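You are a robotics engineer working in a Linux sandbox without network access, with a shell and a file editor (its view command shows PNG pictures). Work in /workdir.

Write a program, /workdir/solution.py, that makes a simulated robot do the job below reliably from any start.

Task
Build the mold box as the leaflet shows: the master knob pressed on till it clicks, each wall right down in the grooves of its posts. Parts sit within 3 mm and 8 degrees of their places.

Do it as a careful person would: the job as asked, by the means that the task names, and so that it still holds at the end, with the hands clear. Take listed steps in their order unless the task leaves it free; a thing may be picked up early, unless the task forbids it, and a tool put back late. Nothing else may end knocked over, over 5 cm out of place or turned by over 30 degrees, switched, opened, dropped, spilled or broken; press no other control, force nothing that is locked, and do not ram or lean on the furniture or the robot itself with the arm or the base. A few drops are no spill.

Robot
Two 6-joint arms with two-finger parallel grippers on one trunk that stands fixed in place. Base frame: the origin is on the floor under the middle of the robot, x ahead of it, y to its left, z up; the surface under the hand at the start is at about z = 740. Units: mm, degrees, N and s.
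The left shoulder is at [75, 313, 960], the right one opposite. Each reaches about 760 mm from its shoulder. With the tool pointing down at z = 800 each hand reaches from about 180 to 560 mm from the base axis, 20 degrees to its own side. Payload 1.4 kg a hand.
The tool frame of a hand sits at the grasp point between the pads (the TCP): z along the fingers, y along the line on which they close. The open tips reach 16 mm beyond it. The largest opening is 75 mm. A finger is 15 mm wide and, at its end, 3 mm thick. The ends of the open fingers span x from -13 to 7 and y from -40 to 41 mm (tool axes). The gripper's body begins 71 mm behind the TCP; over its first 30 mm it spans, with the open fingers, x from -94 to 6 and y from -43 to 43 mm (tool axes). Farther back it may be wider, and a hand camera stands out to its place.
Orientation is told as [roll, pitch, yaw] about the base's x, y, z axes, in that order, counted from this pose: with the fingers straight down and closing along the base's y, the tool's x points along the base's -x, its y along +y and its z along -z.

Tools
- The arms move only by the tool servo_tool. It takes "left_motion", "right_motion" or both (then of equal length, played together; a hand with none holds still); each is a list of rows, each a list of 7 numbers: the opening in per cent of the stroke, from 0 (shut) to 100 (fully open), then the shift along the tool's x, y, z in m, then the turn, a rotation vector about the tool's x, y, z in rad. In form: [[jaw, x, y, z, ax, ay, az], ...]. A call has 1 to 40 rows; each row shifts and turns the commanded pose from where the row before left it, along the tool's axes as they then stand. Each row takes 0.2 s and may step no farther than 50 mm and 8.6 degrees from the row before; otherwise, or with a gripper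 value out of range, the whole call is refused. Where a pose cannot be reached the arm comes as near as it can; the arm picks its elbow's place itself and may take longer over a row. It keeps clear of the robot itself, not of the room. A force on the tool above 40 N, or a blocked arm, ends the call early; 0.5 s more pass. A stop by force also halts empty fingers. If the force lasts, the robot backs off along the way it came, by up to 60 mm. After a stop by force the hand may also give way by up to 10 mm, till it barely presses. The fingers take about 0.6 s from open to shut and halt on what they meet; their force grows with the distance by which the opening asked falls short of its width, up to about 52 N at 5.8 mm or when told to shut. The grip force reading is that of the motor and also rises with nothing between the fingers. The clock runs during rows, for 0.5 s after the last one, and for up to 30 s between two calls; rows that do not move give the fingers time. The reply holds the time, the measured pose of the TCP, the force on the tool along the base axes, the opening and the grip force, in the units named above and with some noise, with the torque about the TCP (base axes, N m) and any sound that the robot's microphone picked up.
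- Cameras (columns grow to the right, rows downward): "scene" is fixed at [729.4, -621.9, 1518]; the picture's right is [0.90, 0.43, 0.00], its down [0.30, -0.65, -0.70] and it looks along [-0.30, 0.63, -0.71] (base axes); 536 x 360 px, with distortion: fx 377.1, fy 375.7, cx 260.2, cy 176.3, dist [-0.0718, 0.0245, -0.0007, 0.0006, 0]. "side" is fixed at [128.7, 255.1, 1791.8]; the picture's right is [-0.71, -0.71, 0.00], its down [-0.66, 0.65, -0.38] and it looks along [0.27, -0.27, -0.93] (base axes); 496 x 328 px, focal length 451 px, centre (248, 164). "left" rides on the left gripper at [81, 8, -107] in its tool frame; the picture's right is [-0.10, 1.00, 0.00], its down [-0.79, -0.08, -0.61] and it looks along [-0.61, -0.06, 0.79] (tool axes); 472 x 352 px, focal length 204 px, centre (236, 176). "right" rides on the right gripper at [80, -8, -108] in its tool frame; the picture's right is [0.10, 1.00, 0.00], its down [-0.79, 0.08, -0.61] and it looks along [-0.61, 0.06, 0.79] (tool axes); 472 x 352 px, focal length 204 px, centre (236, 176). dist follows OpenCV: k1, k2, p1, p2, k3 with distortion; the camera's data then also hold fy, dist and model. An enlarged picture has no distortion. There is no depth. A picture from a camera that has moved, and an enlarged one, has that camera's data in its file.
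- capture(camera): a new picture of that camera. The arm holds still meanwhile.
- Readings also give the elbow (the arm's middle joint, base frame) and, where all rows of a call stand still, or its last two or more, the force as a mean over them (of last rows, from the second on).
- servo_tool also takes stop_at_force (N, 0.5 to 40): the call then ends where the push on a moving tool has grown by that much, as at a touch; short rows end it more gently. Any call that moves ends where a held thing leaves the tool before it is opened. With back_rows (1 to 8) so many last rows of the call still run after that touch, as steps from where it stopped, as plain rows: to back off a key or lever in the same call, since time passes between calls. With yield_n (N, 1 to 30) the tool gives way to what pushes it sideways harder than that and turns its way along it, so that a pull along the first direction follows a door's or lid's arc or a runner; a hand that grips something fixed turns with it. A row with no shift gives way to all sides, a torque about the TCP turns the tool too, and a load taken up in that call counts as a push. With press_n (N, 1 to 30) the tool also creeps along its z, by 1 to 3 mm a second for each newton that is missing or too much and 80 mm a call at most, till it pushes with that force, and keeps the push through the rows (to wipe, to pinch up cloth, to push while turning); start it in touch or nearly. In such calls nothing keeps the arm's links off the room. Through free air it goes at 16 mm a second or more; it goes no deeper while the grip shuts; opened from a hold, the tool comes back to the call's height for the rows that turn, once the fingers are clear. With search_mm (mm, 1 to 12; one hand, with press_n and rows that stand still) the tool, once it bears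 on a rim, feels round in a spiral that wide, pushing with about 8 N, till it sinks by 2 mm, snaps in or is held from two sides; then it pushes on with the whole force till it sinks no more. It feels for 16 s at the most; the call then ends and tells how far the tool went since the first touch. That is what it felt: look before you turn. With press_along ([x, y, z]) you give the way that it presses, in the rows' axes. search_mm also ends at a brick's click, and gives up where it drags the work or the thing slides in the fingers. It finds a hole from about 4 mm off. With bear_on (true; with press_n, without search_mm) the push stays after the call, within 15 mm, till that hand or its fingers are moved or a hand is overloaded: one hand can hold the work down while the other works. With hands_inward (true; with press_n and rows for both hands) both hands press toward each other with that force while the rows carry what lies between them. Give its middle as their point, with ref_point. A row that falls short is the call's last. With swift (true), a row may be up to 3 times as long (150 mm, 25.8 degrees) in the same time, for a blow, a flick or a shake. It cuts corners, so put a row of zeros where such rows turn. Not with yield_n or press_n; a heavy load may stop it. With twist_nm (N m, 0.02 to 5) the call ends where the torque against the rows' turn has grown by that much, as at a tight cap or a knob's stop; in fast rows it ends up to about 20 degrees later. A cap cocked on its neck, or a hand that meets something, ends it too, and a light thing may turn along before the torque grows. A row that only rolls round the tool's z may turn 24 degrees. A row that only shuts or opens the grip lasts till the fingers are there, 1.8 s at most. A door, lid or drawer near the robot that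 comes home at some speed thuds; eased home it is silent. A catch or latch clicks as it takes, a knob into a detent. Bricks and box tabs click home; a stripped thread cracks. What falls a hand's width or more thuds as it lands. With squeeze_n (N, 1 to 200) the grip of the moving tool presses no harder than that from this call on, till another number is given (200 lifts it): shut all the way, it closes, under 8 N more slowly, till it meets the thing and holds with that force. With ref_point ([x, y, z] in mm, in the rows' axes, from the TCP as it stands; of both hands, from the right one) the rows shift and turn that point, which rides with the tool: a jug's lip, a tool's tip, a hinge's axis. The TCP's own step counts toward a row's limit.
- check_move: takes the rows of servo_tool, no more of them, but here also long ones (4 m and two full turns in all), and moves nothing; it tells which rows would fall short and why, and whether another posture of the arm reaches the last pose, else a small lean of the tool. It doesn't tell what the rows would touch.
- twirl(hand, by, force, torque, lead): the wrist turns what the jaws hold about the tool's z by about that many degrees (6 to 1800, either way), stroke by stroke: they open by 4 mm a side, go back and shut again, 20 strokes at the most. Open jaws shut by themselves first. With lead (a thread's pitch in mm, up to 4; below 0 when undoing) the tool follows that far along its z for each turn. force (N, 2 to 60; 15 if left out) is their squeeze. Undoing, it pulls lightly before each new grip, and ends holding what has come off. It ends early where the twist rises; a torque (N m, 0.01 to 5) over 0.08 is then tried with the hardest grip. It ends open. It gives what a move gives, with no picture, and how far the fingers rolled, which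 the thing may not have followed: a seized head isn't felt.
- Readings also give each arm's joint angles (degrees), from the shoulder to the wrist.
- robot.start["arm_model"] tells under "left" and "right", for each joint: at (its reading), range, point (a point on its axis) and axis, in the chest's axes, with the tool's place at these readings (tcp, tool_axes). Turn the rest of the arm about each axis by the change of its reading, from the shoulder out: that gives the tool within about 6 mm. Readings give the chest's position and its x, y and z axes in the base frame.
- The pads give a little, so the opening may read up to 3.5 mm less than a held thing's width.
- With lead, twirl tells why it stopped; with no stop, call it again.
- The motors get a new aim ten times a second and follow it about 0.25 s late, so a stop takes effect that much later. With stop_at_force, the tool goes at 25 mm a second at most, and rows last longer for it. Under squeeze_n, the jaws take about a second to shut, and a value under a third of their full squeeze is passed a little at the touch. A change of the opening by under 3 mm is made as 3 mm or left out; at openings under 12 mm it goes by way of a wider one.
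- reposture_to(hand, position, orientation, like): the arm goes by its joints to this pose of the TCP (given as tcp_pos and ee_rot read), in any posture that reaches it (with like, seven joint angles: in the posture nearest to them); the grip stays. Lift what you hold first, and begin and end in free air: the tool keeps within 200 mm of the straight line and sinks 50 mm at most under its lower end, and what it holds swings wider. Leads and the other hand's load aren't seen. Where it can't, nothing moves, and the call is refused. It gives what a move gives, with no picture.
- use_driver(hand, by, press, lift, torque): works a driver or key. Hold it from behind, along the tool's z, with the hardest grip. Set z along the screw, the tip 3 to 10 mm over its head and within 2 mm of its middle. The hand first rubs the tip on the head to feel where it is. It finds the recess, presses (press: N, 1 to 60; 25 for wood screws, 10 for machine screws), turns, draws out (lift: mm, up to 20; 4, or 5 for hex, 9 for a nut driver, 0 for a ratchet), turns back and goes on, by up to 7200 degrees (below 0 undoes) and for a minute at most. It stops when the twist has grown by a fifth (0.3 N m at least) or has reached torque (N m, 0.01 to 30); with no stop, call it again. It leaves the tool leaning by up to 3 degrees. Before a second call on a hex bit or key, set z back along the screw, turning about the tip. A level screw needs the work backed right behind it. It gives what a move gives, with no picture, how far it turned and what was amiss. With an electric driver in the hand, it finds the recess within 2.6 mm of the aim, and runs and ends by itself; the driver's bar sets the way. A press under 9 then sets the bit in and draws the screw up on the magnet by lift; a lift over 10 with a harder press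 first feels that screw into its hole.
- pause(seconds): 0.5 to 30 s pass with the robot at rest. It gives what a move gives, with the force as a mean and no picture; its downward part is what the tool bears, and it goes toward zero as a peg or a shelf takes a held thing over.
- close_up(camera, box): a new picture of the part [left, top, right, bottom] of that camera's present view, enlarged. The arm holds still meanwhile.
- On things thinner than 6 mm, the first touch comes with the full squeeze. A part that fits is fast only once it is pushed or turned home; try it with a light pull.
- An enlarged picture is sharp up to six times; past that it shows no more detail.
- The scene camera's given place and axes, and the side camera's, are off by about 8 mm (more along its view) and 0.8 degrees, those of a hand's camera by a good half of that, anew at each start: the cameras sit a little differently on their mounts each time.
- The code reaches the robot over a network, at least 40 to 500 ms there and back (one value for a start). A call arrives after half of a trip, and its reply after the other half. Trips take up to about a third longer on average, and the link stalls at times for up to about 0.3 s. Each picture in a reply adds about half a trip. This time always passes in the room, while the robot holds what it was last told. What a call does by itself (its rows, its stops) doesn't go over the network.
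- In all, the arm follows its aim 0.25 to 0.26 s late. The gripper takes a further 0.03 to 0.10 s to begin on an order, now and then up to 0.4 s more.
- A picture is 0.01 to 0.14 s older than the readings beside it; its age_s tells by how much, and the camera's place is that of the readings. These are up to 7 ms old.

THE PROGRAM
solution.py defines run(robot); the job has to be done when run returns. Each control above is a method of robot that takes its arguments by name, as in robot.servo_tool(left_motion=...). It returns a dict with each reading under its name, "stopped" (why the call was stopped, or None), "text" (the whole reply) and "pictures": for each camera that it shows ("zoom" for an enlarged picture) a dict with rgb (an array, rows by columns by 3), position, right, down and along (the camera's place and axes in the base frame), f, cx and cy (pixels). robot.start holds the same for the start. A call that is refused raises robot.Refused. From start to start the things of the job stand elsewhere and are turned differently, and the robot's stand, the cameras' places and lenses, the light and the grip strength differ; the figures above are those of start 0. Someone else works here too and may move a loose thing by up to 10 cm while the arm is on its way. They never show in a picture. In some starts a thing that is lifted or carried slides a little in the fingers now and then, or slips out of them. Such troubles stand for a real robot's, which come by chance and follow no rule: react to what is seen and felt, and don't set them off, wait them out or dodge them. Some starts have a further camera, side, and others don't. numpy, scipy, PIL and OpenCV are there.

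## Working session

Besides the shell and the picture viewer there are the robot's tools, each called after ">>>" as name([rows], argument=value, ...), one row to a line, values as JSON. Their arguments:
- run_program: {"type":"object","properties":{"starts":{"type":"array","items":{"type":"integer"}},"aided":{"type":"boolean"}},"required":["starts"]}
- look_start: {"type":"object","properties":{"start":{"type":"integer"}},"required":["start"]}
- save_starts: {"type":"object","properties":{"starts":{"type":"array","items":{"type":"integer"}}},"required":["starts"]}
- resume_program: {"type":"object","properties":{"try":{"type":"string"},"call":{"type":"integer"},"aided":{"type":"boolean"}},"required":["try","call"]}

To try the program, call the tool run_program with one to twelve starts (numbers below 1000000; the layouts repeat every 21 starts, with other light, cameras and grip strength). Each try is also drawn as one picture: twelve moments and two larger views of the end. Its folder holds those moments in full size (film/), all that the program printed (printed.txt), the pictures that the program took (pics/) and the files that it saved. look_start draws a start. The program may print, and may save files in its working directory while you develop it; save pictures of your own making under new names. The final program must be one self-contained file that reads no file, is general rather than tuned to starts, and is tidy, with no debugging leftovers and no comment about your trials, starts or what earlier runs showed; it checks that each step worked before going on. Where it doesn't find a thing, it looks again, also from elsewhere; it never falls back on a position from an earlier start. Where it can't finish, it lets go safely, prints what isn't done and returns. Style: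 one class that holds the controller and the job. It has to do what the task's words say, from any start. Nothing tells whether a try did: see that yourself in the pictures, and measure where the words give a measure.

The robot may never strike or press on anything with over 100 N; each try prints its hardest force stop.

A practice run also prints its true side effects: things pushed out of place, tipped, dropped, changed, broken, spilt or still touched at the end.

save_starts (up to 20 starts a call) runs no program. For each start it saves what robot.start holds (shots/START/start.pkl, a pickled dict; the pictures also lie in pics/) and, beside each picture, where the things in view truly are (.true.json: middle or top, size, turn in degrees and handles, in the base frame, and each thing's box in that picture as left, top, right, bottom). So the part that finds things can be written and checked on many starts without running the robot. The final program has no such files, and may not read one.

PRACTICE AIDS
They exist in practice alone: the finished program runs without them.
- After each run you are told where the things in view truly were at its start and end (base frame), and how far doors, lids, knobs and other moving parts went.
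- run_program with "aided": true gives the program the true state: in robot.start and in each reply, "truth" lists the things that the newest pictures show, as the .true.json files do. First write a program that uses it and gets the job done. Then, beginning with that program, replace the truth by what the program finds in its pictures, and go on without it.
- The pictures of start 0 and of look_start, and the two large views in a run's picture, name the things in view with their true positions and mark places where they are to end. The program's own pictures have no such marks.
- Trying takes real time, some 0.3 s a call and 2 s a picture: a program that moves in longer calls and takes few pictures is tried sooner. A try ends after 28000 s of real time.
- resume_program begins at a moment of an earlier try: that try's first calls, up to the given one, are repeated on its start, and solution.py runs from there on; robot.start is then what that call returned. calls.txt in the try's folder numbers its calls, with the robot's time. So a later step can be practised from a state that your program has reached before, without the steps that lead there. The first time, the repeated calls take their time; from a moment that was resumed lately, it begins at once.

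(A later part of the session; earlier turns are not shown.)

```bash
cd /workdir && cat src/f_see.py src/g_map.py src/h_plan.py
```

```text
    # -- Seeing -------------------------------------------------------------

    def look(self, arm, points=None):
        """A picture from a hand, enlarged about the points if any are given."""
        if points is None:
            picture = self.robot.capture(camera=arm.name)["pictures"][arm.name]
        else:
            frame = arm.frame._replace(pose=self.tool(arm) @ self.mount(arm))
            size = np.array(frame.tones.shape[1::-1], float)
            pixels = np.clip(project(frame, points), 0, size)
            half = size * np.clip((np.ptp(pixels, axis=0) / size).max(), 1 / 6, 1) / 2
            middle = np.clip((pixels.min(axis=0) + pixels.max(axis=0)) / 2, half, size - half)
            frame_box = [float(edge) for edge in np.r_[middle - half, middle + half]]
            picture = self.robot.close_up(camera=arm.name, box=frame_box)["pictures"]["zoom"]
        return view_of(picture, self.tool(arm) @ self.mount(arm), arm.grey)

    def around(self, kind, pose, margin):
        return apply(pose, list(product(*zip(kind.low - margin, kind.high + margin))))

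    def screens(self, arm, view, *without):
        """All that may hide something in a view, but for the things named."""
        shapes = []
        for hand in self.arms:
            tool = view.pose @ inverse(self.mount(arm)) if hand is arm else self.tool(hand)
            shapes.append(placed(hand_shape(self.opening(hand)), tool))
            if hand.held and hand.held not in without:
                shapes.append(placed(hand.held.kind.shape, tool @ hand.hold))
        return joined(shapes + [placed(kind.shape, pose) for kind, pose in self.obstacles(*without)])

    def sight_fingers(self, arm):
        """Finds how the camera sits on the hand, and what colour it gives the table."""
        picture = self.robot.capture(camera=arm.name)["pictures"][arm.name]["rgb"]
        rows, columns = picture.shape[:2]
        arm.grey = np.median(picture[:rows // 3, columns // 8:-columns // 8], axis=(0, 1))
        hand = kind_of("hand", hand_shape(self.opening(arm)), "dark", (30, 130, 55), -30, probes=())
        view = self.look(arm, self.around(hand, self.tool(arm), 0))
        view = view._replace(pose=arm.frame.pose)
        fits = []
        for depth in (-12, -6, 0, 6, 12):
            pose = pose_of(view.pose[:3, 2] * depth)
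            pose = shifted(pose, slide_to_match(view, hand.shape, pose, hand.colour, 40))
            fits.append(fit_shape([view], hand.shape, pose, believed(np.eye(4), 6, 0.3),
                                  spans=(12, 8, 5, 3, 2, 2), colour=hand.colour))
        fit = max(fits, key=merit_of)
        show("fingers", view, hand.shape, fit)  # DBG
        if fit.support < 0.6:
            return False
        arm.mount = inverse(fit.pose) @ arm.frame.pose
        return True

    def note_plate(self, arm, view, fit):
        """Learns from a sighting of the plate; returns the view from where it truly was taken."""
        angles = backward(arm.root, self.reading(arm))
        noise = 4 * np.linalg.inv(fit.information + believed(fit.pose, 50, 10)[1])
        self.sightings.append(SimpleNamespace(
            arm=self.arms.index(arm), angles=angles, torques=gravity_torques(arm.root, angles),
            plate=inverse(view.pose) @ fit.pose, noise=noise + np.diag(MODEL_SPREAD ** 2)))
        log("plate", arm.name, round(fit.support, 2), fit.count, "miss", difference(fit.pose, self.plate.pose) * [1, 1, 1, 57.3, 57.3, 57.3], "sig", np.sqrt(np.diag(noise)) * [1, 1, 1, 57.3, 57.3, 57.3], level=1)  # DBG
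        self.calibrate()
        return view._replace(pose=self.plate.pose @ inverse(fit.pose) @ view.pose)

    def find_plate(self, arm):
        """The first sighting of the plate by a hand."""
        wide = self.look(arm)
        screens = self.screens(arm, wide, self.plate)
        rests = [upright(UP * PLATE_HEIGHT, yaw) for yaw in range(-90, 90, 15)]
        tint = tint_of(wide, PLATE.colour)
        for _ in range(3):
            score, rough = sweep(wide, tint, PLATE, table_grid(8, 800), rests, screens)
            if score < 0.5:
                break
            blank(wide, tint, self.around(PLATE, rough, 0))
            guesses = [shifted(rest, rough[:3, 3] * [1, 1, 0] + UP * TABLE) for rest in rests]
            fit = best_fit(wide, PLATE, guesses, 30, 6, screens, 10)
            if fit.support > 0.5:
                view = self.look(arm, self.around(PLATE, fit.pose, 25))
                fit = best_fit(view, PLATE, [fit.pose], 10, 4, screens, 6)
                show("first plate", view, PLATE.shape, fit, screens)  # DBG
            if fit.support > 0.7:
                if self.plate is None:
                    self.plate = self.add(PLATE, upright(np.r_[fit.pose[:2, 3], TABLE + PLATE_HEIGHT],
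                                                         yaw_of(fit.pose)))
                if abs(wrapped(yaw_of(fit.pose) - yaw_of(self.plate.pose))) > 90:
                    fit = fit._replace(pose=fit.pose @ upright((0, 0, 0), 180))
                self.note_plate(arm, view, fit)
                return True
        return False

    def sight_plate(self, arm, rough=False):
        """A view of the plate from where it truly was taken, or None."""
        view = self.look(arm, self.around(PLATE, self.plate.pose, 25 if rough else 12))
        screens = self.screens(arm, view, self.plate)
        belief = believed(self.plate.pose, 4, 1)
        fit = fit_shape([view], PLATE.shape, self.plate.pose, belief, screens, (6, 4, 3, 2, 1.5))
        if rough or fit.support < 0.75:
            fit = max(fit, best_fit(view, PLATE, [self.plate.pose], 15, 3, screens, 30), key=merit_of)
        show("plate", view, PLATE.shape, fit, screens)  # DBG
        return self.note_plate(arm, view, fit) if fit.support > 0.65 and fit.count > 40 else None

    def add(self, kind, pose, on=None):
        """Puts a thing on the map; its pose counts from the thing it is on, if any."""
        self.things.append(Thing(kind, pose, on))
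        return self.things[-1]

    def forget(self, thing):
        self.things = [other for other in self.things if thing not in (other, other.on)]
        self.unchecked = [other for other in self.unchecked if other is not thing]

    def known(self, kind):
        return [thing for thing in self.things if thing.kind is kind]

    def viewpoint(self, arm, target, yaw, tilt, distance):
        """A tool pose, within reach or None, whose camera sees the target beside the fingers."""
        axes = tool_axes(yaw, tilt)
        ray = np.array([-0.3, 0, 0.954])
        pose = pose_of(target - axes @ (arm.mount[:3, 3] + distance * ray), axes)
        return pose if leeway(self.angles_for(arm, pose)) > 2 else None

    def lookouts(self, arm):
        """Poses high over the near part of the table."""
        poses = [pose_of((x, y * arm.side, z), tool_axes(-yaw * arm.side, tilt))
                 for x, y, z, yaw, tilt in ((400, 150, 1040, 15, 18), (430, 150, 1050, 15, 40),
                                            (340, 300, 990, 0, 3), (450, 330, 1040, 0, 25),
                                            (370, 60, 980, 35, 5), (400, 400, 1020, -25, 15))]
        return [pose for pose in poses if leeway(self.angles_for(arm, pose)) > 0]

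    def learn_arm(self, arm):
        """Calibrates an arm on the plate, from far and from near."""
        for pose in self.lookouts(arm):
            self.travel(arm, pose)
            if self.sight_fingers(arm) and self.find_plate(arm):
                break
        else:
            raise Setback(f"the {arm.name} hand does not see the plate")
        away = self.plate.pose[:2, 3] - arm.root[:2, 3]
        heading, seen = np.degrees(np.arctan2(away[1], away[0])), 0
        for turn, tilt, distance in ((0, 25, 330), (40, 25, 310), (0, 35, 280), (-40, 25, 310),
                                     (0, 5, 330), (75, 15, 330), (-75, 15, 330)):
            pose = self.viewpoint(arm, self.plate.pose[:3, 3], heading + turn, tilt, distance)
            if pose is not None:
                self.travel(arm, pose)
                seen += self.sight_plate(arm, rough=True) is not None
        if seen < 2:
            raise Setback(f"the {arm.name} arm could not be calibrated")
        arm.learnt = True

    # -- Keeping the map ----------------------------------------------------

    def find_leaflet(self, arm, wide):
        screens = self.screens(arm, wide)
        rests = [upright((0, 0, 0), yaw) for yaw in range(-60, 61, 5)]
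        score, rough = sweep(wide, tint_of(wide, LEAFLET.colour), LEAFLET, table_grid(12, 1000),
                             rests, screens)
        if score > 0.7:
            fit = best_fit(wide, LEAFLET, [rough], (30, 30, 3), (0.7, 0.7, 10), screens, 20)
            show("leaflet", wide, LEAFLET.shape, fit, screens)  # DBG
            if fit.support > 0.6 and fit.count > 80:
                self.add(LEAFLET, upright(np.r_[fit.pose[:2, 3], TABLE], yaw_of(fit.pose)))

    def examine(self, arm, kind, guesses, mm, degrees, *without):
        """A close look at a thing on the table: its pose and whether its turn is sure, or None."""
        view = self.look(arm, self.around(kind, guesses[0], 10 + mm))
        screens = self.screens(arm, view, *without)
        depth = np.linalg.norm(guesses[0][:3, 3] - view.pose[:3, 3])
        fit = best_fit(view, kind, guesses, (mm, mm, 1 + depth / 150), (0.7, 0.7, degrees), screens,
                       mm * view.f / depth)
        shown = shown_share(view, kind, fit.pose, screens) or 0.0
        show(f"{kind.name} {shown:.2f}", view, kind.shape, fit, screens)  # DBG
        if fit.support < {KNOB: 0.5, POST: 0.6, HOLDER: 0.7}[kind] or fit.count < 30 or shown < 0.7:
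            return None
        pose = by_notches(view, fit.pose, screens) if kind is POST else fit.pose
        return (fit.pose, False) if pose is None else (pose, True)

    def standing(self, pose):
        return upright(np.r_[pose[:2, 3], TABLE], yaw_of(pose))

    def scan(self, arm):
        """Brings the map up to date with what a hand sees from where it is.

        Returns leads to what it could not make out: how likely each is, its kind and its place.
        """
        wide, leads = self.look(arm), []
        if self.missing(LEAFLET):
            self.find_leaflet(arm, wide)
        for kind in (HOLDER, KNOB, POST):
            tint = tint_of(wide, kind.colour)
            for thing in self.known(kind):
                pose = self.place_of(thing)
                shown = shown_share(wide, kind, pose, self.screens(arm, wide, thing), 8)
                if shown is not None and shown < 0.4 and not thing.on:
                    log("gone", kind.name, pose[:3, 3], shown)  # DBG
                    self.forget(thing)
                else:
                    blank(wide, tint, self.around(kind, pose, 6))
            leads += self.seek(arm, kind, wide, tint)
        for holder in self.known(HOLDER):
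            if any(map(self.missing, WALLS)) and self.framed(wide, HOLDER, holder.pose):
                self.fill_holder(arm, holder)
            leads += [(0.5, kind, holder.pose[:3, 3]) for kind in WALLS if self.missing(kind)][:1]
        return leads

    def framed(self, view, kind, pose):
        return in_frame(view, project(view, self.around(kind, pose, 0))).all()

    def seek(self, arm, kind, wide, tint):
        """Examines the likeliest spots for things of a kind; returns those left in doubt."""
        leads = []
        rests = [upright((0, 0, 0), yaw) for yaw in SEARCH_YAWS[kind]]
        while self.missing(kind) and len(leads) < 3:
            score, rough = sweep(wide, tint, kind, table_grid(8 if kind is HOLDER else 4, 850),
                                 rests if kind is HOLDER else rests[:1], self.screens(arm, wide))
            if score < 0.35:
                break
            pose, sure = self.examine(arm, kind, [shifted(rest, rough[:3, 3]) for rest in rests],
                                      30 if kind is HOLDER else 12, 10) or (rough, False)
            if sure and self.framed(wide, kind, pose):
                log("found", kind.name, pose[:3, 3], yaw_of(pose), round(score, 2))  # DBG
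                self.add(kind, self.standing(pose))
            else:
                leads.append((score, kind, rough[:3, 3]))
            blank(wide, tint, self.around(kind, pose if sure else rough, 3))
        return leads

    def fill_holder(self, arm, holder):
        """Finds which way round the holder stands, and which walls are in it."""
        self.things = [thing for thing in self.things if thing.on is not holder]
        view = self.look(arm, self.around(HOLDER, shifted(holder.pose, UP * 20), 25))
        screens = self.screens(arm, view, holder)
        ways = []
        for turn in (0, 180):
            pose = holder.pose @ upright((0, 0, 0), turn)
            pose = fit_shape([view], HOLDER.shape, pose, believed(pose, 4, 1), NOTHING, (6, 4, 2)).pose
            fits = []
            for y, kind in SLOTS:
                guess = pose @ pose_of((0, y, SLOT_FLOOR))
                fits.append(fit_shape([view], kind.shape, guess, believed(guess, 1, 1),
                                      joined([screens, placed(HOLDER.shape, pose)]), (3, 2)))
                show(f"in holder {turn}", view, kind.shape, fits[-1], screens)  # DBG
            ways.append((sum(max(merit_of(fit), 0) for fit in fits), turn, fits))
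        _, turn, fits = max(ways, key=lambda way: way[0])
        log("holder ways", [(round(w[0]), [round(float(f.support), 2) for f in w[2]]) for w in ways])  # DBG
        holder.pose = holder.pose @ upright((0, 0, 0), turn)
        for (y, kind), fit in sorted(zip(SLOTS, fits), key=lambda pair: -pair[1].support):
            if fit.support > 0.5 and self.missing(kind):
                self.add(kind, pose_of((0, y, SLOT_FLOOR)), holder)
        if any(map(self.missing, WALLS)) and max(fit.support for fit in fits) <= 0.5:
            self.forget(holder)

    def missing(self, kind):
        return len(self.known(kind)) < COUNTS[kind]

    def follow(self, kind, spot):
        """Looks at a spot from up to three sides, till a thing of the kind is made out there."""
        options = []
        for arm, turn, tilt, distance in product(self.arms, (0, 35, -35, 70, -70), (0, 15, 30), (270, 330)):
            away = spot - arm.root[:3, 3]
            yaw = np.degrees(np.arctan2(away[1], away[0])) + turn
            pose = self.viewpoint(arm, spot, yaw, tilt, distance)
            if pose is not None:
                blocked = hidden(apply(pose, [arm.mount[:3, 3]]), spot + UP * 20, self.solids())[0]
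                options.append((100 * blocked + tilt + abs(turn) / 3 + distance / 10, yaw, arm, pose))
        tried = []
        for _, yaw, arm, pose in sorted(options, key=lambda option: option[0]):
            there = any(gap(thing.pose, pose_of(spot))[0] < 25 for thing in self.known(kind))
            if there or not self.missing(kind) or len(tried) == 3:
                return
            if all(abs(yaw - other) > 30 for other in tried):
                tried.append(yaw)
                self.travel(arm, pose)
                self.scan(arm)

    def survey(self):
        """Looks from one lookout after another, following up leads, till all is on the map."""
        for first in (0, 2, 4):
            leads = []
            for arm in self.arms[::-1]:
                for pose in self.lookouts(arm)[first:first + 2]:
                    if any(map(self.missing, COUNTS)):
                        self.travel(arm, pose)
                        leads += self.scan(arm)
            for _, kind, spot in sorted(leads, key=lambda lead: -lead[0])[:6]:
                self.follow(kind, spot)

    # -- Planning -----------------------------------------------------------

    def strain(self, arm, tools):
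        """What speaks against each tool pose, and the way down to it; infinite out of reach."""
        free = np.inf
        for height in (0, STAND_OFF + 15):
            raised = tools + pose_of(UP * height) - np.eye(4)
            angles = backward(arm.root, raised) - arm.errors[:6] - arm.errors[6:12] * USUAL_TORQUES
            free = np.minimum(free, leeway(angles))
        camera = tools[:, :3, :3] @ arm.mount[:3, 3]
        steepness = np.degrees(np.arcsin(camera[:, 2] / np.linalg.norm(camera, axis=1)))
        cost = (np.maximum(18 - free, 0) / 10) ** 2 + ((steepness - 35) / 30) ** 2
        return np.where(free > 0.5, cost, np.inf)

    def grasp_costs(self, kind, poses, obstacles, spare):
        """The cost of each grasp by each arm, for each pose of a part, the jaws spare mm wider."""
        grasps = GRASPS[kind]
        tools = (poses[:, None] @ grasps.poses).reshape(-1, 4, 4)
        widths = np.tile(grasps.widths, len(poses))
        costs = np.array([self.strain(arm, tools) for arm in self.arms])
        for width in np.unique(widths):
            rows = np.flatnonzero(np.isfinite(costs).any(axis=0) & (widths == width))
            room = self.room(tools[rows], min(width + spare, FULL_OPENING), obstacles)
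            costs[:, rows] += np.where(room > 1, (np.maximum(8 - room, 0) / 4) ** 2, np.inf)
        return costs.reshape(2, len(poses), -1).transpose(1, 0, 2) + grasps.drawbacks / 2

    def pick_costs(self, thing):
        """The cost of taking a thing, by lean, arm and grasp; more where it is hidden or was missed."""
        kind, pose = thing.kind, self.place_of(thing)
        leans, drawbacks = map(np.array, zip(*LEANS[:len(LEANS) if kind in WALLS else 1]))
        costs = self.grasp_costs(kind, pose @ leans, self.obstacles(thing), PICK_SPARE)
        tools, solids = pose @ GRASPS[kind].poses, self.solids(thing)
        for index, arm in enumerate(self.arms):
            eyes = tools[:, :3, :3] @ arm.mount[:3, 3] + tools[:, :3, 3]
            for point, height in product(apply(pose, kind.probes[0][::3]), (0, STAND_OFF)):
                costs[:, index] += hidden(eyes + UP * height, point, solids) * (0 if thing.on else 0.4)
        for index, tool in self.misses:
            alike = np.sum(tools[:, :3, :3] * tool[:3, :3], axis=(1, 2)) > 2.85
            costs[:, index] += 2 * alike * (np.linalg.norm(tools[:, :3, 3] - tool[:3, 3], axis=1) < 25)
        return costs + drawbacks[:, None, None]

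    def room(self, tools, opening, obstacles):
        """How much room the hand has at each pose and on its way down to it."""
        fingers, body = hand_points(opening)
        room = np.full(len(tools), np.inf)
        for points, margin, heights in ((body, 4, (0,)), (fingers, 0, (0, 20))):
            for height in heights:
                free = room > 0
                raised = tools[free] + pose_of(UP * height) - np.eye(4)
                nearest = self.clearance(points, raised, obstacles, 8 + margin)
                room[free] = np.minimum(room[free], nearest - margin)
        return room

    def stages(self, obstacles):
        """Upright poses on free spots of the table, where a part can be taken anew."""
        x, y = np.meshgrid(np.arange(330, 520, 30), np.arange(-360, 361, 30))
        spots = np.c_[x.ravel(), y.ravel(), np.full(x.size, TABLE)]
        room = np.full(len(spots), 120.0)
        for kind, pose in obstacles:
            local = apply(inverse(pose), spots)[:, :2]
            outside = np.maximum(np.maximum(kind.low[:2] - local, local - kind.high[:2]), 0)
            room = np.minimum(room, np.linalg.norm(outside, axis=1))
        chosen = [spots[np.argmax(room - 0.15 * np.hypot(spots[:, 0] - 400, spots[:, 1] - y))]
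                  for y in (-180, 0, 180)]
        return np.array([upright(spot, yaw) for spot in np.unique(chosen, axis=0)
                         for yaw in range(0, 360, 30)])

    def goals(self, site, thing=None):
        """Where a part that is bound for a site may go next."""
        kind, obstacles = site.kind, self.obstacles(thing)
        seats = self.plate.pose @ site.poses
        direct = self.grasp_costs(kind, seats, obstacles, RELEASE_SPARE)
        goals = [Goal(seat, np.eye(4), costs) for seat, costs in zip(seats, direct)]
        if kind in WALLS:
            for seat, (lean, drawback) in product(seats, LEANS[1:]):
                entered = shifted(seat, UP * (site.entry - TIPPED_DEPTH)) @ lean
                costs = self.grasp_costs(kind, entered[None], obstacles, RELEASE_SPARE)[0]
                goals.append(Goal(seat, lean, costs + 2 * drawback))
            return goals
        stages = self.stages(obstacles)
        staged = self.grasp_costs(kind, stages, obstacles, PICK_SPARE)
        onward = (staged + direct.min(axis=0)).min(axis=(1, 2)) + REGRASP_COST
        return goals + [Goal(seat, np.eye(4), costs + more)
                        for seat, costs, more in zip(stages, staged, onward)]

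    def plan(self, step):
        """Matches the loose parts to the empty sites; returns the best move for a site of the step."""
        kind = step[0].kind
        sites = [site for other in STEPS for site in other
                 if site.kind is kind and not self.occupant(site)]
        loose = [thing for thing in self.known(kind) if thing.on is not self.plate]
        if not loose:
            raise Setback(f"no {kind.name} is to be seen")
        picks = np.array([self.pick_costs(thing).min(axis=0) for thing in loose])
        onward = np.array([np.min([goal.costs for goal in self.goals(site)], axis=0) for site in sites])
        costs = picks[:, None] + onward
        due = np.array([any(site is other for other in step) for site in sites])
        table = np.minimum(costs.min(axis=(2, 3)), 1e3) * np.where(due, 1.1, 1) - 2e3 * due
        row, column = min(zip(*linear_sum_assignment(table)), key=table.__getitem__)
        arm, grasp = np.unravel_index(costs[row, column].argmin(), picks.shape[1:])
        log("plan", kind.name, costs[row, column].min(), self.arms[arm].name, grasp)  # DBG
        if np.isinf(costs[row, column, arm, grasp]):
            raise Setback(f"no {kind.name} can be reached")
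        return self.arms[arm], loose[row], grasp, sites[column]

    def occupant(self, site):
        for thing in self.known(site.kind):
            if thing.on is self.plate and gap(thing.pose, site.poses[0])[0] < 10:
                return thing
        return None
```

```bash
cd /workdir && cat src/i_hand.py src/j_pick.py src/z_run.py
```

```text
    # -- Fine moves ---------------------------------------------------------

    def aim_for(self, arm, pose, force=(0, 0, 0), point=(0, 0, 0)):
        """The aim that holds the tool at a true pose while it bears on a point with a force."""
        _, points, axes = forward(arm.root, backward(arm.root, pose))
        torques = np.cross(axes, point - points) @ force / 1000
        angles = self.angles_for(arm, pose) + arm.lead + torques / STIFFNESS
        return forward(arm.root, limited(angles))[0]

    def come_down(self, arm, pose, afresh=False):
        """Comes to a true pose with every joint turning the way it will go on downwards.

        Friction then holds each joint back alike every time, and the lead that makes up for
        it is learnt.
        """
        angles = self.angles_for(arm, pose)
        way = angles - self.angles_for(arm, shifted(pose, UP * 15))
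        way[[0, 4, 5]] = 4 * DEAD_BAND[[0, 4, 5]]
        if afresh:
            arm.lead = np.clip(way / 3, -DEAD_BAND, DEAD_BAND)
        above, *rest = [forward(arm.root, limited(angles + arm.lead - share * way))[0]
                        for share in (1, 0.7, 0.4, 0.15, 0, 0)]
        self.send(arm, self.line(arm, above) + [above] + rest)
        miss = angles - backward(arm.root, self.reading(arm))
        log("come", difference(self.tool(arm), pose) * [1, 1, 1, 57.3, 57.3, 57.3], np.degrees(arm.lead), level=1)  # DBG
        if gap(self.tool(arm), pose)[0] > 15:
            raise Setback(f"the {arm.name} hand met something")
        arm.lead = arm.lead + (0.6 if afresh else 0.35) * miss

    def settle(self, arm, pose, within, afresh=False):
        for attempt in range(3):
            self.come_down(arm, pose, afresh and attempt == 0)
            miss = difference(self.tool(arm), pose)
            if np.linalg.norm(miss[:3] * [1, 1, 0.4]) < within:
                break

    def relax(self, arm):
        """Takes the load off whatever the hand bears on."""
        self.send(arm, [self.aim_for(arm, self.tool(arm))] * 2)

    def rise(self, arm, height):
        """Goes straight up."""
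        start = self.tool(arm)
        angles = self.angles_for(arm, start)
        way = self.angles_for(arm, shifted(start, UP * 10)) - angles
        lead = backward(arm.root, arm.aim) - angles
        arm.lead = np.where(np.abs(way) > 0.002, np.sign(way) * DEAD_BAND, lead)
        steps = [step for step in (2, 6, 12, 20, 35, 50, 70) if step < height] + [height]
        self.send(arm, [self.aim_for(arm, shifted(start, UP * step)) for step in steps])
        log("rise", difference(self.tool(arm), start) * [1, 1, 1, 57.3, 57.3, 57.3], level=1)  # DBG

    # -- Taking a part ------------------------------------------------------

    def assembly(self, base, *without):
        """A thing and all that stands on it: the things, and their joint shape."""
        without += tuple(arm.held for arm in self.arms)
        parts = [thing for thing in self.things if thing.on is base and thing not in without]
        shape = joined([base.kind.shape] + [placed(part.kind.shape, part.pose) for part in parts])
        return [base] + parts, shape

    def sight_holder(self, arm, holder, pose, mm):
        things, shape = self.assembly(holder)
        view = self.look(arm, self.around(HOLDER, shifted(pose, UP * 20), 15 + mm))
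        screens = self.screens(arm, view, *things)
        reach = 1.5 * mm * view.f / gap(view.pose, pose)[0]
        rough = best_fit(view, HOLDER, [pose], (mm, mm, 2), (0.5, 0.5, mm / 2), screens, reach).pose
        fit = max((fit_shape([view], shape, guess, believed(guess, (5, 5, 2), (0.5, 0.5, 2)), screens,
                             (10, 6, 4, 3, 2, 1.5)) for guess in (pose, rough)), key=merit_of)
        show("holder", view, shape, fit, screens)  # DBG
        return fit.pose if fit.support > 0.55 and fit.count > 60 else None

    def sight_part(self, arm, thing, pose, reaches):
        """Where a loose part is, as the hand that is about to take it sees it.

        It is sought within each of the reaches in turn. The map is put right.
        """
        kind, base = thing.kind, thing.on or thing
        for mm in reaches:
            if thing.on:
                seen = self.sight_holder(arm, base, pose @ inverse(thing.pose), mm)
            else:
                turns = {POST: (0, 90, 180, 270), KNOB: (0, 15, -15)}[kind]
                seen, sure = self.examine(arm, kind, [pose @ upright((0, 0, 0), turn) for turn in turns],
                                          mm, 8, thing) or (None, False)
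                if seen is not None and (kind is KNOB or not sure):
                    turn = 0 if kind is KNOB else wrapped(yaw_of(seen) - yaw_of(pose), 90)
                    seen = upright(seen[:3, 3], yaw_of(pose) + turn)
            if seen is not None:
                base.pose, seen = self.standing(seen), upright(seen[:3, 3], yaw_of(seen))
                log("part", kind.name, mm, difference(seen @ thing.pose if thing.on else seen, pose) * [1, 1, 1, 57.3, 57.3, 57.3])  # DBG
                return seen @ thing.pose if thing.on else seen
        self.forget(base)
        raise Setback(f"the {kind.name} is not where it was")

    def fit_held(self, arm, views, tool, screens):
        """Fits the part in a hand, which may have slid down or swung between the pads."""
        kind, down = arm.held.kind, -tool[2, :3] * [1, 0, 1]
        best = Fit(tool @ arm.hold, np.zeros((6, 6)), 0.0, 0)
        for swing, slid in product((0, 7, -7, 14, -14), (0, 3, -3, 6, 9, 12, 15, 18, 22, -7)):
            hold = pose_of(down * slid, rotation([0, np.radians(swing), 0])) @ squared(arm.hold, kind)
            for turn in (0, 15, -15) if kind is KNOB else (0,):
                guess = tool @ hold @ upright((0, 0, 0), turn)
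                fit = fit_shape(views, kind.shape, guess, believed_held(guess, tool, kind), screens,
                                (10, 6, 4, 3, 2, 2))
                best = max(best, fit, key=lambda fit: fit.support * (fit.count > 30))
            if best.support > 0.78:
                break
        return best

    def holding(self, arm):
        return abs(self.opening(arm) + 1 - GRASPS[arm.held.kind].widths[arm.grasp]) < 2.2

    def pick(self, arm, thing, grasp):
        kind, index = thing.kind, self.arms.index(arm)
        lean = self.pick_costs(thing)[:, index, grasp].argmin()
        hand = LEANS[lean][0] @ GRASPS[kind].poses[grasp]
        arm.jaw = min(GRASPS[kind].widths[grasp] + PICK_SPARE, FULL_OPENING)
        expected = self.place_of(thing)
        self.misses.append((index, expected @ hand))
        self.travel(arm, shifted(expected @ hand, UP * STAND_OFF))
        self.scan(arm)
        if thing not in self.things:
            raise Setback(f"the {kind.name} is gone")
        pose = self.sight_part(arm, thing, expected, (10, 30))
        if (max(gap(pose, expected) / np.array([20, 12])) > 1
                or np.isinf(self.pick_costs(thing)[lean, index, grasp])):
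            self.misses.pop()
            raise Setback(f"the {kind.name} cannot be taken as planned")
        self.come_down(arm, shifted(pose @ hand, UP * 30), afresh=True)
        self.settle(arm, pose @ hand, 1.5)
        expected, pose = pose, self.sight_part(arm, thing, pose, (3, 10))
        if max(gap(pose, expected) / np.array([8, 12])) > 1:
            raise Setback(f"the {kind.name} has been moved")
        if max(gap(self.tool(arm), pose @ hand)) > 2.0:
            self.settle(arm, pose @ hand, 1.5)
        self.set_jaw(arm, 0)
        log("grip", self.opening(arm), self.reply[arm.name + "_grasp_force"], difference(self.tool(arm), pose @ hand)[:3])  # DBG
        arm.held, arm.hold, arm.grasp = thing, squared(inverse(self.tool(arm)) @ pose, kind), grasp
        if not self.holding(arm):
            raise Setback(f"the {kind.name} was missed")
        self.misses.pop()
        self.rise(arm, STAND_OFF)

    # -- The job ------------------------------------------------------------

    def recover(self):
        """Brings both hands into free air, and the map up to date."""
        for arm in self.arms:
            if arm.held and not self.holding(arm):
                log("LOST", arm.held.kind.name, self.tool(arm)[:3, 3], self.opening(arm))  # DBG
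                self.forget(arm.held)
                self.let_go(arm)
            if self.tool(arm)[2, 3] < TABLE + 110:
                self.rise(arm, STAND_OFF)

    def empty_sites(self):
        """The empty sites of the first step that has any."""
        steps = ([site for site in step if not self.occupant(site)] for step in STEPS)
        return next(filter(None, steps), [])

    def progress(self):
        return sum(thing.on is self.plate for thing in self.things) if self.plate else 0

    def advance(self):
        """Does the next thing that is due."""
        for arm in self.arms:
            if not arm.learnt:
                return self.learn_arm(arm)
            if arm.held:
                return self.place(arm)
        if self.unchecked:
            self.check(self.unchecked[0])
        elif self.empty_sites():
            self.survey()
            arm, thing, grasp, arm.site = self.plan(self.empty_sites())
            self.pick(arm, thing, grasp)
        else:
            self.overlook(0)
            self.unchecked = self.known(POST) + self.known(LONG_WALL) + self.known(SHORT_WALL)
            self.inspected = True

    def left_undone(self):
        """What remains to be done, in words."""
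        empty = [site for step in STEPS for site in step if not self.occupant(site)]
        return ([f"a {site.kind.name} is not in its place" for site in empty]
                + [f"a {thing.kind.name} is not seen to be right down" for thing in self.unchecked])

    def lay_aside(self, arm):
        """Puts what a hand holds on a free spot of the table."""
        obstacles = self.obstacles()
        stages = self.stages(obstacles)
        costs = self.grasp_costs(arm.held.kind, stages, obstacles, RELEASE_SPARE)
        arm.lean = np.eye(4)
        self.set_down(arm, stages[costs[:, self.arms.index(arm), arm.grasp].argmin()])

    def withdraw(self):
        """Leaves both hands empty and clear of the work."""
        for arm in self.arms:
            for _ in range(3):
                try:
                    self.recover()
                    if arm.held:
                        self.lay_aside(arm)
                    self.park(arm)
                    break
                except Setback as setback:
                    print(setback)

    def build(self):
        setbacks, troubled = [], False
        while (self.left_undone() or not self.inspected) and setbacks.count(self.progress()) < PATIENCE:
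            try:
                if troubled:
                    self.recover()
                troubled = False
                checkpoint(self)  # DBG
                self.advance()
            except Setback as setback:
                log("SETBACK", setback)  # DBG
                setbacks.append(self.progress())
                troubled = True
        print("setbacks", setbacks)  # DBG
        self.withdraw()
        undone = self.left_undone()
        print("Not done: " + "; ".join(undone) + "." if undone else "The mold box is built.")


def run(robot):
    MoldBox(robot).build()
```

```bash
cd /workdir && cat src/k_place.py; cat tools/devtail.py; cat tools/lg.sh tools/sm.sh; cat tools/ed.py
```

```text
    # -- Seeing the work on the plate ---------------------------------------

    def watch(self, arm, seat, entry):
        """Brings the other hand to where it sees a part's entry from the side."""
        watcher, kind = self.other(arm), arm.held.kind
        target = shifted(seat, UP * entry)
        tool = self.carrying(arm, target)
        limbs = [limb for z in (0, 40, -entry) for limb in self.limbs(arm, shifted(tool, UP * z))]
        screens = joined([placed(hand_shape(self.opening(arm)), tool)]
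                         + [placed(thing.shape, pose) for thing, pose in self.obstacles() + limbs[1:3]
                            if thing not in WALLS])
        corners = apply(target, [(x * kind.high[0], 0, z) for x in (-0.8, 0.8) for z in (2, 15)])
        points, options = np.vstack(hand_points(FULL_OPENING)), []
        for yaw, tilt, distance in product(range(-150, 151, 15), (0, 15, 30, 45), (270, 330, 400)):
            pose = self.viewpoint(watcher, target[:3, 3], yaw, tilt, distance)
            if pose is not None:
                eye = apply(pose, watcher.mount[:3, 3])
                facing = abs((eye - target[:3, 3]) @ tool[:3, 1]) / distance
                room = self.clearance(points, pose[None], self.obstacles() + limbs, 70)[0]
                if room > 35:
                    options.append((facing + room / 200 - distance / 1000
                                    - hidden(corners, eye, screens.solids).mean(), pose))
        log("watch", len(options), max([o[0] for o in options] + [-9]))  # DBG
        for _, pose in sorted(options, key=lambda option: -option[0])[:5]:
            if self.way(watcher, pose):
                return self.fly(watcher, pose)

    def sight_site(self, points, *without):
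        """The hands' views of the points, each camera placed by the plate and what stands on it."""
        things, shape = self.assembly(self.plate, *without)
        views = {}
        for arm in self.arms:
            if np.linalg.norm(apply(self.tool(arm), arm.mount[:3, 3]) - points.mean(axis=0)) > 450:
                continue
            view = self.look(arm, points)
            screens = self.screens(arm, view, *things)
            fit = fit_shape([view], shape, self.plate.pose, believed(self.plate.pose, 3, 0.4),
                            screens, (8, 5, 3, 2, 1.5))
            if fit.support < 0.6:
                fit = max(fit, fit_shape([view], shape, self.plate.pose,
                                         believed(self.plate.pose, 6, 0.6), screens,
                                         (24, 16, 10, 6, 4, 3, 2, 1.5)), key=merit_of)
            show("site", view, shape, fit, screens)  # DBG
            log("site", arm.name, difference(fit.pose, self.plate.pose) * [1, 1, 1, 57.3, 57.3, 57.3], round(fit.support, 2), fit.count, level=1)  # DBG
            if fit.support > 0.5 and fit.count > 60:
                views[arm.name] = view._replace(pose=self.plate.pose @ inverse(fit.pose) @ view.pose)
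        return views

    def seen_tool(self, arm, views):
        """Where a tool is by its camera's view of the plate."""
        if arm.name not in views:
            raise Setback(f"the {arm.name} hand does not see the plate")
        return views[arm.name].pose @ inverse(self.mount(arm))

    def sight_held(self, arm):
        """Where the part in a hand truly is over the plate."""
        thing = arm.held
        views = self.sight_site(self.around(thing.kind, shifted(self.tool(arm) @ arm.hold, UP * -15), 25))
        tool = self.seen_tool(arm, views)
        screens = self.screens(arm, views[arm.name], thing)
        fit = self.fit_held(arm, list(views.values()), tool, screens)
        for view in views.values(): show("both", view, thing.kind.shape, fit, screens)  # DBG
        log("both", difference(inverse(tool) @ fit.pose, arm.hold) * [1, 1, 1, 57.3, 57.3, 57.3], difference(inverse(tool) @ fit.pose, squared(inverse(tool) @ fit.pose, thing.kind))[[1, 3, 5]] * [1, 57.3, 57.3], round(fit.support, 2), fit.count, len(views))  # DBG
        if fit.support < 0.55:
            raise Setback(f"the {thing.kind.name} in the hand is not seen well")
        arm.hold = inverse(tool) @ fit.pose
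        return fit.pose

    def feel_seat(self, arm, seat):
        """The seat, where the readings of the arm that holds its part would have it."""
        pose = self.sight_held(arm)
        if arm.held.kind is KNOB:
            seat = upright(seat[:3, 3], yaw_of(pose))
        log("over", difference(inverse(seat) @ pose, np.eye(4)) * [1, 1, 1, 57.3, 57.3, 57.3])  # DBG
        return self.tool(arm) @ arm.hold @ inverse(pose) @ seat

    def height_seen(self, thing):
        """How high a part on the plate stands over its seat, or None if it is not seen there."""
        seat = self.place_of(thing)
        views = self.sight_site(self.around(thing.kind, seat, 25), thing)
        if not views:
            return None
        screens = joined([placed(hand_shape(self.opening(arm)), self.tool(arm)) for arm in self.arms]
                         + [placed(kind.shape, pose) for kind, pose in self.obstacles(thing)])
        guesses = [shifted(seat, UP * z) for z in (0, 4, 8, 12, 18, 25, 32, 40)]
        fit = max((fit_shape(list(views.values()), thing.kind.shape, guess,
                             believed(guess, (1, 1, 3), 1.5), screens, (6, 4, 3, 2, 2))
                   for guess in guesses), key=merit_of)
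        for view in views.values(): show("left", view, thing.kind.shape, fit, screens)  # DBG
        log("stands", thing.kind.name, difference(fit.pose, seat) * [1, 1, 1, 57.3, 57.3, 57.3], round(fit.support, 2), fit.count, len(views))  # DBG
        return fit.pose[2, 3] - seat[2, 3] if fit.support > 0.5 else None

    # -- Putting a part in its place ----------------------------------------

    def offset(self, arm, seat):
        """Where the held part's foot is, counted from a seat."""
        return (inverse(seat) @ self.tool(arm) @ arm.hold)[:3, 3]

    def carrying(self, arm, pose):
        """The tool's pose that puts the held part at a pose, tipped as it is to be."""
        return pose @ arm.lean @ inverse(arm.hold)

    def line_up(self, arm, seat, height):
        """Brings the held part to a height over its seat; returns the seat as the arm feels it."""
        felt = self.feel_seat(arm, seat)
        for attempt in range(3):
            goal = self.carrying(arm, shifted(felt, UP * height))
            self.come_down(arm, goal, afresh=attempt == 0)
            self.come_down(arm, goal)
            felt = self.feel_seat(arm, seat)
            if max(gap(self.carrying(arm, shifted(felt, UP * height)), goal)) < 2:
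                break
        self.come_down(arm, self.carrying(arm, shifted(felt, UP * height)))
        return felt

    def bear(self, arm, seat, places, forces=((0, 0, 0),)):
        """Takes the held part's foot through places, or has it push with forces.

        These count from the seat, as does the place where the foot ends.
        """
        self.send(arm, [self.aim_for(arm, self.carrying(arm, seat @ pose_of(place)),
                                     seat[:3, :3] @ force, apply(seat, place))
                        for place in places for force in np.array(forces, float)])
        log("bear", np.array(places[-1]), np.array(forces[-1]), self.offset(arm, seat), self.reply[arm.name + "_contact_force"])  # DBG
        return self.offset(arm, seat)

    def lower(self, arm, seat, top, bottom):
        heights = np.linspace(top, bottom, int(abs(top - bottom) / 2.5) + 2)[1:]
        return self.bear(arm, seat, heights[:, None] * UP)

    def enter(self, arm, seat, entry):
        """Lets the part down onto its rim, and slides it about there till it sinks."""
        now = self.lower(arm, seat, entry + 5, entry - 4)
        free = np.array([arm.held.kind not in WALLS, 1, 0])
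        push, swell = 0.0, np.sin(np.linspace(0, np.pi, 13))[1:, None]
        for attempt in range(10):
            if now[2] < entry - 3.5 or np.hypot(*now[:2]) > 7:
                break
            target = np.array([np.cos(2.4 * attempt), np.sin(2.4 * attempt), 0]) * attempt / 8
            way = (target - now) * free
            distance, before = np.linalg.norm(way), now
            now = self.bear(arm, seat, [target * free + UP * (entry - 1)],
                            swell * way / distance * push - 2.5 * UP)
            short = (now - before) @ way / distance < distance + 0.5
            push = max(push + (0.3 if short else -0.15), 1.0)

    def slide_down(self, arm, seat):
        """Slides a part that has entered down as far as it goes, with a wiggle at the end."""
        height, before = self.offset(arm, seat)[2], np.inf
        while 2 < height < before - 3:
            height, before = self.lower(arm, seat, height, max(height - 12, -1))[2], height
        turns = np.linspace(0, 4 * np.pi, 17)
        swell = np.sin(turns / 4)[:, None]
        self.bear(arm, seat, [UP * height], swell * np.c_[np.cos(turns), np.sin(turns), [-6] * 17])

    def snap_on(self, arm, seat):
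        """Presses the knob harder and harder till it clicks, leaning the push as the arm bears it best."""
        outward = (seat[:3, 3] - arm.root[:3, 3]) * [1, 1, 0]
        way = seat[:3, :3].T @ (0.4 * outward / np.linalg.norm(outward) - UP)
        force = 0.0
        try:
            while not self.snapped and force < 45:
                forces = np.linspace(force, max(force + 3, 12), 5)[1:]
                force = forces[-1]
                self.bear(arm, seat, [(0, 0, 0)], forces[:, None] * way)
            self.bear(arm, seat, [(0, 0, 0)], np.linspace(force, 0, 7)[1:, None] * way)
        except Setback:
            if not self.snapped:
                raise
        return self.snapped

    def insert(self, arm, site, seat):
        """Brings the held part right down on its seat; a tipped wall, well into its grooves."""
        kind = arm.held.kind
        for _ in range(4):
            self.snapped = False
            self.enter(arm, self.line_up(arm, seat, site.entry + 5), site.entry)
            for attempt in range(4):
                felt = self.feel_seat(arm, seat)
                foot = self.offset(arm, felt)
                if attempt == 0 and (foot[2] > site.entry - 2.5 or np.hypot(*foot[:2]) > 3.5):
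                    break
                if kind is KNOB and foot[2] < 3.5:
                    if self.snap_on(arm, felt):
                        return
                    break
                if lean_of(arm.lean) > 0:
                    self.lower(arm, felt, foot[2], min(foot[2], site.entry - TIPPED_DEPTH))
                    return
                if 0 < attempt and foot[2] < SEATED * attempt:
                    return
                self.slide_down(arm, felt)
            log("blocked", foot)  # DBG
            self.relax(arm)
            self.rise(arm, site.entry + 20 - foot[2])
        raise Setback(f"the {kind.name} does not go in")

    def let_go(self, arm):
        self.relax(arm)
        self.set_jaw(arm, self.opening(arm) + RELEASE_SPARE + 1)
        arm.held, arm.lean = None, np.eye(4)
        self.rise(arm, STAND_OFF)

    def set_down(self, arm, seat):
        """Stands the held part on the table."""
        thing, goal = arm.held, seat @ inverse(arm.hold)
        self.travel(arm, shifted(goal, UP * 25))
        self.settle(arm, shifted(goal, UP * 6), 1.5, afresh=True)
        self.send(arm, [self.aim_for(arm, shifted(goal, UP * z)) for z in (3, 0, -2, -4)])
        thing.pose, thing.on = seat, None
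        self.let_go(arm)

    def place(self, arm):
        thing, site, index = arm.held, arm.site, self.arms.index(arm)
        seat, arm.lean, _ = min(self.goals(site, thing), key=lambda goal: goal.costs[index, arm.grasp])
        log("goal", thing.kind.name, seat[:3, 3], lean_of(arm.lean))  # DBG
        if seat[2, 3] == TABLE:
            return self.set_down(arm, seat)
        if thing.kind is KNOB:
            seat = seat @ upright((0, 0, 0), yaw_of(GRASPS[KNOB].poses[arm.grasp] @ arm.hold))
        self.travel(arm, self.carrying(arm, shifted(seat, UP * (site.entry + 25))))
        self.watch(arm, seat, site.entry)
        self.insert(arm, site, seat)
        if thing.kind is KNOB:
            seat = upright(seat[:3, 3], yaw_of(self.tool(arm) @ arm.hold))
        thing.pose, thing.on = inverse(self.plate.pose) @ seat, self.plate
        self.unchecked.append(thing)
        self.let_go(arm)

    # -- Checking the work --------------------------------------------------

    def overlook(self, count):
        """Brings a hand to one of the views of the plate, a different one for each count."""
        views = []
        for (turn, tilt), arm in product(((0, 15), (45, 25), (-45, 25), (0, 35)), self.arms):
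            away = self.plate.pose[:2, 3] - arm.root[:2, 3]
            heading = np.degrees(np.arctan2(away[1], away[0])) + turn
            views.append((arm, self.viewpoint(arm, self.plate.pose[:3, 3] + UP * 25, heading, tilt, 300)))
        views = [(arm, pose) for arm, pose in views if pose is not None]
        self.travel(*views[count % len(views)])

    def tamp(self, thing, height):
        """Presses a part that stands too high down with the tips of the shut fingers."""
        seat, top = self.place_of(thing), UP * thing.kind.high[2]
        ways = list(product((45, 70, 90, 110, 135, -45, -70, -90, -110, -135), range(0, 50, 5)))
        hands = np.array([pose_of(top, tool_axes(*way)) @ pose_of(-UP * FINGERTIP) for way in ways])
        free = self.room(seat @ hands, 0.0, self.obstacles(thing)) > 0
        costs = np.array([self.strain(arm, seat @ hands) + [tilt / 8 for _, tilt in ways]
                          for arm in self.arms]) + np.where(free, 0, np.inf)
        index, way = np.unravel_index(costs.argmin(), costs.shape)
        if np.isinf(costs[index, way]):
            raise Setback(f"the top of the {thing.kind.name} cannot be reached")
        arm = self.arms[index]
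        arm.hold, arm.jaw = inverse(hands[way]), 0.0
        self.travel(arm, self.carrying(arm, shifted(seat, UP * (height + 30))))
        tool = self.seen_tool(arm, self.sight_site(self.around(thing.kind, seat, 40), thing))
        felt = self.tool(arm) @ inverse(tool) @ seat
        self.settle(arm, self.carrying(arm, shifted(felt, UP * (height + 8))), 1.0, afresh=True)
        self.slide_down(arm, felt)
        self.relax(arm)
        self.rise(arm, STAND_OFF)

    def check(self, thing):
        """Makes sure that a part stands right down on its seat, and presses it home if need be."""
        heights = []
        for count in range(4):
            heights.append(self.height_seen(thing))
            if heights[-1] is not None and heights[-1] < SEATED + 0.5:
                return self.unchecked.remove(thing)
            if heights[-1] is not None and count % 2:
                self.tamp(thing, heights[-1])
            else:
                self.overlook(count)
        if heights.count(None) == len(heights):
            self.forget(thing)
        raise Setback(f"the {thing.kind.name} is not right down in its place")


import pickle as _pickle, traceback as _traceback, time as _time
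np.set_printoptions(precision=2, suppress=True, linewidth=220)
STORE = {}; _LOG = []; _CALLS = []; _SHOWN = []; REPLAY = False
def log(*a, level=0):
    _LOG.append(f"{level} [{len(_CALLS)}] " + " ".join(str(np.round(x, 2)) if isinstance(x, float) else str(x) for x in a))
def show(name, view, shape, fit, screens=NOTHING):
    log("fit", name, round(float(fit.support), 2), fit.count, level=2)
    if REPLAY: _SHOWN.append((len(_CALLS), name, view, shape, fit, screens))
class _Recorder:
    def __init__(s, robot):
        s._r = robot; s.start = robot.start; s.Refused = robot.Refused
    def __getattr__(s, name):
        def call(**kw):
            try: r = getattr(s._r, name)(**kw)
            except s.Refused as e:
                _CALLS.append((name, kw, str(e))); raise
            _CALLS.append((name, kw, r)); return r
        return call
_real_run = run
def run(robot):
    t0 = _time.process_time()
    try: _real_run(_Recorder(robot))
    except Exception:
        log(_traceback.format_exc()); print("EXC", _traceback.format_exc()[-160:])
    log("cpu", _time.process_time() - t0)
    if not REPLAY:
        _pickle.dump((dict(robot.start), _CALLS), open("calls.pkl", "wb"))
        _pickle.dump({k: (tuple(tuple(x) if isinstance(x, View) else x for x in v) if isinstance(v, tuple) else v) for k, v in STORE.items()}, open("store.pkl", "wb"))
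        open("log.txt", "w").write("\n".join(_LOG) + "\n")

def remarks(reply):
    return [l for l in reply["text"].splitlines() if not l.startswith(("left_", "right_", "time", "chest", "left joints", "right joints", "stops so far"))]

MARKS = {}; RESUME = globals().get("RESUME")
_KINDS = {k.name: k for k in globals().values() if isinstance(k, Kind)}
def _pack(x, things):
    if isinstance(x, Kind): return ("@kind", x.name)
    if isinstance(x, Thing):
        if not any(x is t for t in things): things.append(x)
        return ("@thing", [x is t for t in things].index(True))
    if isinstance(x, View): return ("@view", x.tones.shape, x.pose, x.f, x.centre)
    if isinstance(x, SimpleNamespace): return ("@ns", _pack(vars(x), things))
    if isinstance(x, dict): return ("@dict", [(_pack(k, things), _pack(v, things)) for k, v in x.items()])
    if isinstance(x, (list, tuple, set)): return ("@" + type(x).__name__, [_pack(v, things) for v in x])
    return x
def _unpack(x, things):
    if not isinstance(x, tuple): return x
    if x[0] == "@kind": return _KINDS[x[1]]
    if x[0] == "@thing": return things[x[1]]
    if x[0] == "@view": return View(np.zeros(x[1], np.float32), *x[2:])
    if x[0] == "@Site":
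        kind, poses, _ = (_unpack(v, things) for v in x[1])
        return [s for step in STEPS for s in step if s.kind is kind and np.allclose(s.poses[0], poses[0])][0]
    if x[0] == "@ns": return SimpleNamespace(**_unpack(x[1], things))
    if x[0] == "@dict": return {_unpack(k, things): _unpack(v, things) for k, v in x[1]}
    return {"@list": list, "@tuple": tuple, "@set": set}[x[0]](_unpack(v, things) for v in x[1])
def checkpoint(job):
    things = []; state = _pack({k: v for k, v in vars(job).items() if k not in ("robot", "reply")}, things)
    bodies = []
    while len(bodies) < len(things): bodies.append(_pack(vars(things[len(bodies)]), things))
    at = len(_CALLS) + (RESUME[0] if RESUME else 0)
    MARKS[at] = _pickle.dumps((state, bodies, {k: v for k, v in job.reply.items() if k != "pictures"})); log("checkpoint", at)
    if not REPLAY: _pickle.dump(MARKS, open("marks.pkl", "wb"))
def restore(job, robot, blob):
    state, bodies, reply = _pickle.loads(blob)
    things = [Thing.__new__(Thing) for _ in bodies]
    for t, b in zip(things, bodies): vars(t).update(_unpack(b, things))
    vars(job).update(_unpack(state, things)); job.robot, job.reply = robot, reply
if RESUME:
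    import base64 as _b64, zlib as _zlib
    MoldBox.__init__ = lambda self, robot: restore(self, robot, _zlib.decompress(_b64.b64decode(RESUME[1])))
#!/bin/bash
# lg.sh RUN FROM TO [maxlevel]
f=$(ls -d /workdir/runs/*$1* | tail -1)/log.txt
awk -v a=$2 -v b=$3 -v m=${4:-0} '{ if ($2 ~ /^\[[0-9]+\]$/) {n=substr($2,2,length($2)-2)+0; show=(n>=a && n<=b && $1<=m); if (show) {$1=""; print substr($0,2,260)}} else if (show) print substr($0,1,200) }' $f
#!/bin/bash
# sm.sh RUN starts... : setbacks etc.
r=$1; shift
for s in "$@"; do echo "== $s"; grep -E "SETBACK|LOST|REFUSED|gone|blocked|Error|holder ways|found holder|remark" runs/${r}_start$s/log.txt | grep -v "heard: snap" | cut -c3-${W:-150} | head -${N:-14}; done
def sub(f,a,b):
    f='/workdir/src/'+f if '/' not in f else f
    s=open(f).read(); assert s.count(a)==1,(f,a[:60],s.count(a)); open(f,'w').write(s.replace(a,b))
def cut(f,a,b,new):
    """replace from a up to (not including) b (or the end)"""
    f='/workdir/src/'+f if '/' not in f else f
    s=open(f).read(); assert s.count(a)==1,(f,a,s.count(a)); i=s.index(a); j=len(s) if b is None else s.index(b,i+1); open(f,'w').write(s[:i]+new+s[j:])
```

```bash
cd /workdir && ls runs | tail -30; tools/sm.sh 028 55 58 61; tools/lg.sh 028_start55 330 700 | tail -40
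```

```text
024_start0
025_start0
026_start0
026_start1
026_start2
026_start3
027_start10
027_start11
027_start12
027_start14
027_start15
027_start16
027_start4
027_start5
027_start6
027_start7
027_start8
027_start9
028_start47
028_start48
028_start50
028_start54
028_start55
028_start57
028_start58
028_start60
028_start61
029_start58
030_start58
031_start58
== 55
[39] found holder [544.41 109.89 739.67] 88.16 0.82
[40] holder ways [(0, [0.29, 0.31, 0.34, 0.44]), (65, [0.86, 0.74, 0.67, 0.74])]
[337] SETBACK there is no free way for the left hand
[338] SETBACK there is no free way for the left hand
[338] SETBACK there is no free way for the left hand
[338] SETBACK there is no free way for the left hand
[338] SETBACK there is no free way for the left hand
[338] SETBACK there is no free way for the left hand
[340] remark ["left hand out of reach, approached as far as the arm can: row 1 (row 1: the arm would meet the robot's body; short by 5.0 mm and 1.0 
[342] remark ["left hand out of reach, approached as far as the arm can: row 3 (row 3: the arm would meet the robot's body; short by 8.0 mm and 0.0 
[343] remark ["left hand out of reach, approached as far as the arm can: row 1 (row 1: the arm would meet the robot's body; short by 13.0 mm and 2.0
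[344] remark ["left hand out of reach, approached as far as the arm can: row 1 (row 1: the arm would meet the robot's body; short by 23.0 mm and 0.0
[345] remark ["left hand out of reach, approached as far as the arm can: row 1 (row 1: the arm would meet the robot's body; short by 12.0 mm and 2.0
== 58
[44] found holder [444.34 365.92 740.53] 125.08 0.89
[45] holder ways [(21, [0.3, 0.41, 0.54, 0.71]), (60, [0.78, 0.74, 0.57, 0.67])]
[49] SETBACK the knob cannot be taken as planned
[52] gone knob [678.8  -10.69 740.  ] 0.0
[52] SETBACK the knob is gone
[60] gone knob [668.05 -14.02 740.  ] 0.21052632
[61] SETBACK the knob is gone
[70] SETBACK the knob cannot be taken as planned
[73] gone knob [681.7   -9.63 740.  ] 0.0
[74] SETBACK the knob is gone
[83] SETBACK the knob cannot be taken as planned
== 61
[78] found holder [416.77 337.46 739.57] 56.99 0.94
[79] holder ways [(35, [0.34, 0.36, 0.65, 0.84]), (78, [0.98, 0.92, 0.59, 0.61])]
[81] gone knob [517.44 -36.87 740.  ] 0.0
[82] SETBACK the knob is gone
[243] SETBACK the right hand does not see the plate
[261] blocked [-4.28  1.48 11.25]
[330] part short wall 10 [ 0.54 0.45 -0.76 0. 0. 0.4 ]
[334] part short wall 3 [-1.02 -0.81 -0.51 0. 0. -0.13]
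[336] grip 2.9 52.2 [ 0.26 -0. 0.32]
[337] checkpoint 337
[337] goal short wall [ 523.38 -153.94 751.8 ] 0.0
[337] SETBACK there is no free way for the left hand
[338] checkpoint 338
[338] goal short wall [ 523.38 -153.94 751.8 ] 0.0
[338] SETBACK there is no free way for the left hand
[338] checkpoint 338
[338] goal short wall [ 523.38 -153.94 751.8 ] 0.0
[338] SETBACK there is no free way for the left hand
[338] checkpoint 338
[338] goal short wall [ 523.38 -153.94 751.8 ] 0.0
[338] SETBACK there is no free way for the left hand
[338] checkpoint 338
[338] goal short wall [ 523.38 -153.94 751.8 ] 0.0
[338] SETBACK there is no free way for the left hand
[338] checkpoint 338
[338] goal short wall [ 523.38 -153.94 751.8 ] 0.0
[338] SETBACK there is no free way for the left hand
[340] remark ["left hand out of reach, approached as far as the arm can: row 1 (row 1: the arm would meet the robot's body; short by 5.0 mm and 1.0 degrees)"]
[342] remark ["left hand out of reach, approached as far as the arm can: row 3 (row 3: the arm would meet the robot's body; short by 8.0 mm and 0.0 degrees)"]
[343] remark ["left hand out of reach, approached as far as the arm can: row 1 (row 1: the arm would meet the robot's body; short by 13.0 mm and 2.0 degrees)"]
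[344] remark ["left hand out of reach, approached as far as the arm can: row 1 (row 1: the arm would meet the robot's body; short by 23.0 mm and 0.0 degrees)"]
[345] remark ["left hand out of reach, approached as far as the arm can: row 1 (row 1: the arm would meet the robot's body; short by 12.0 mm and 2.0 degrees)"]
[345] cpu 84.83
```

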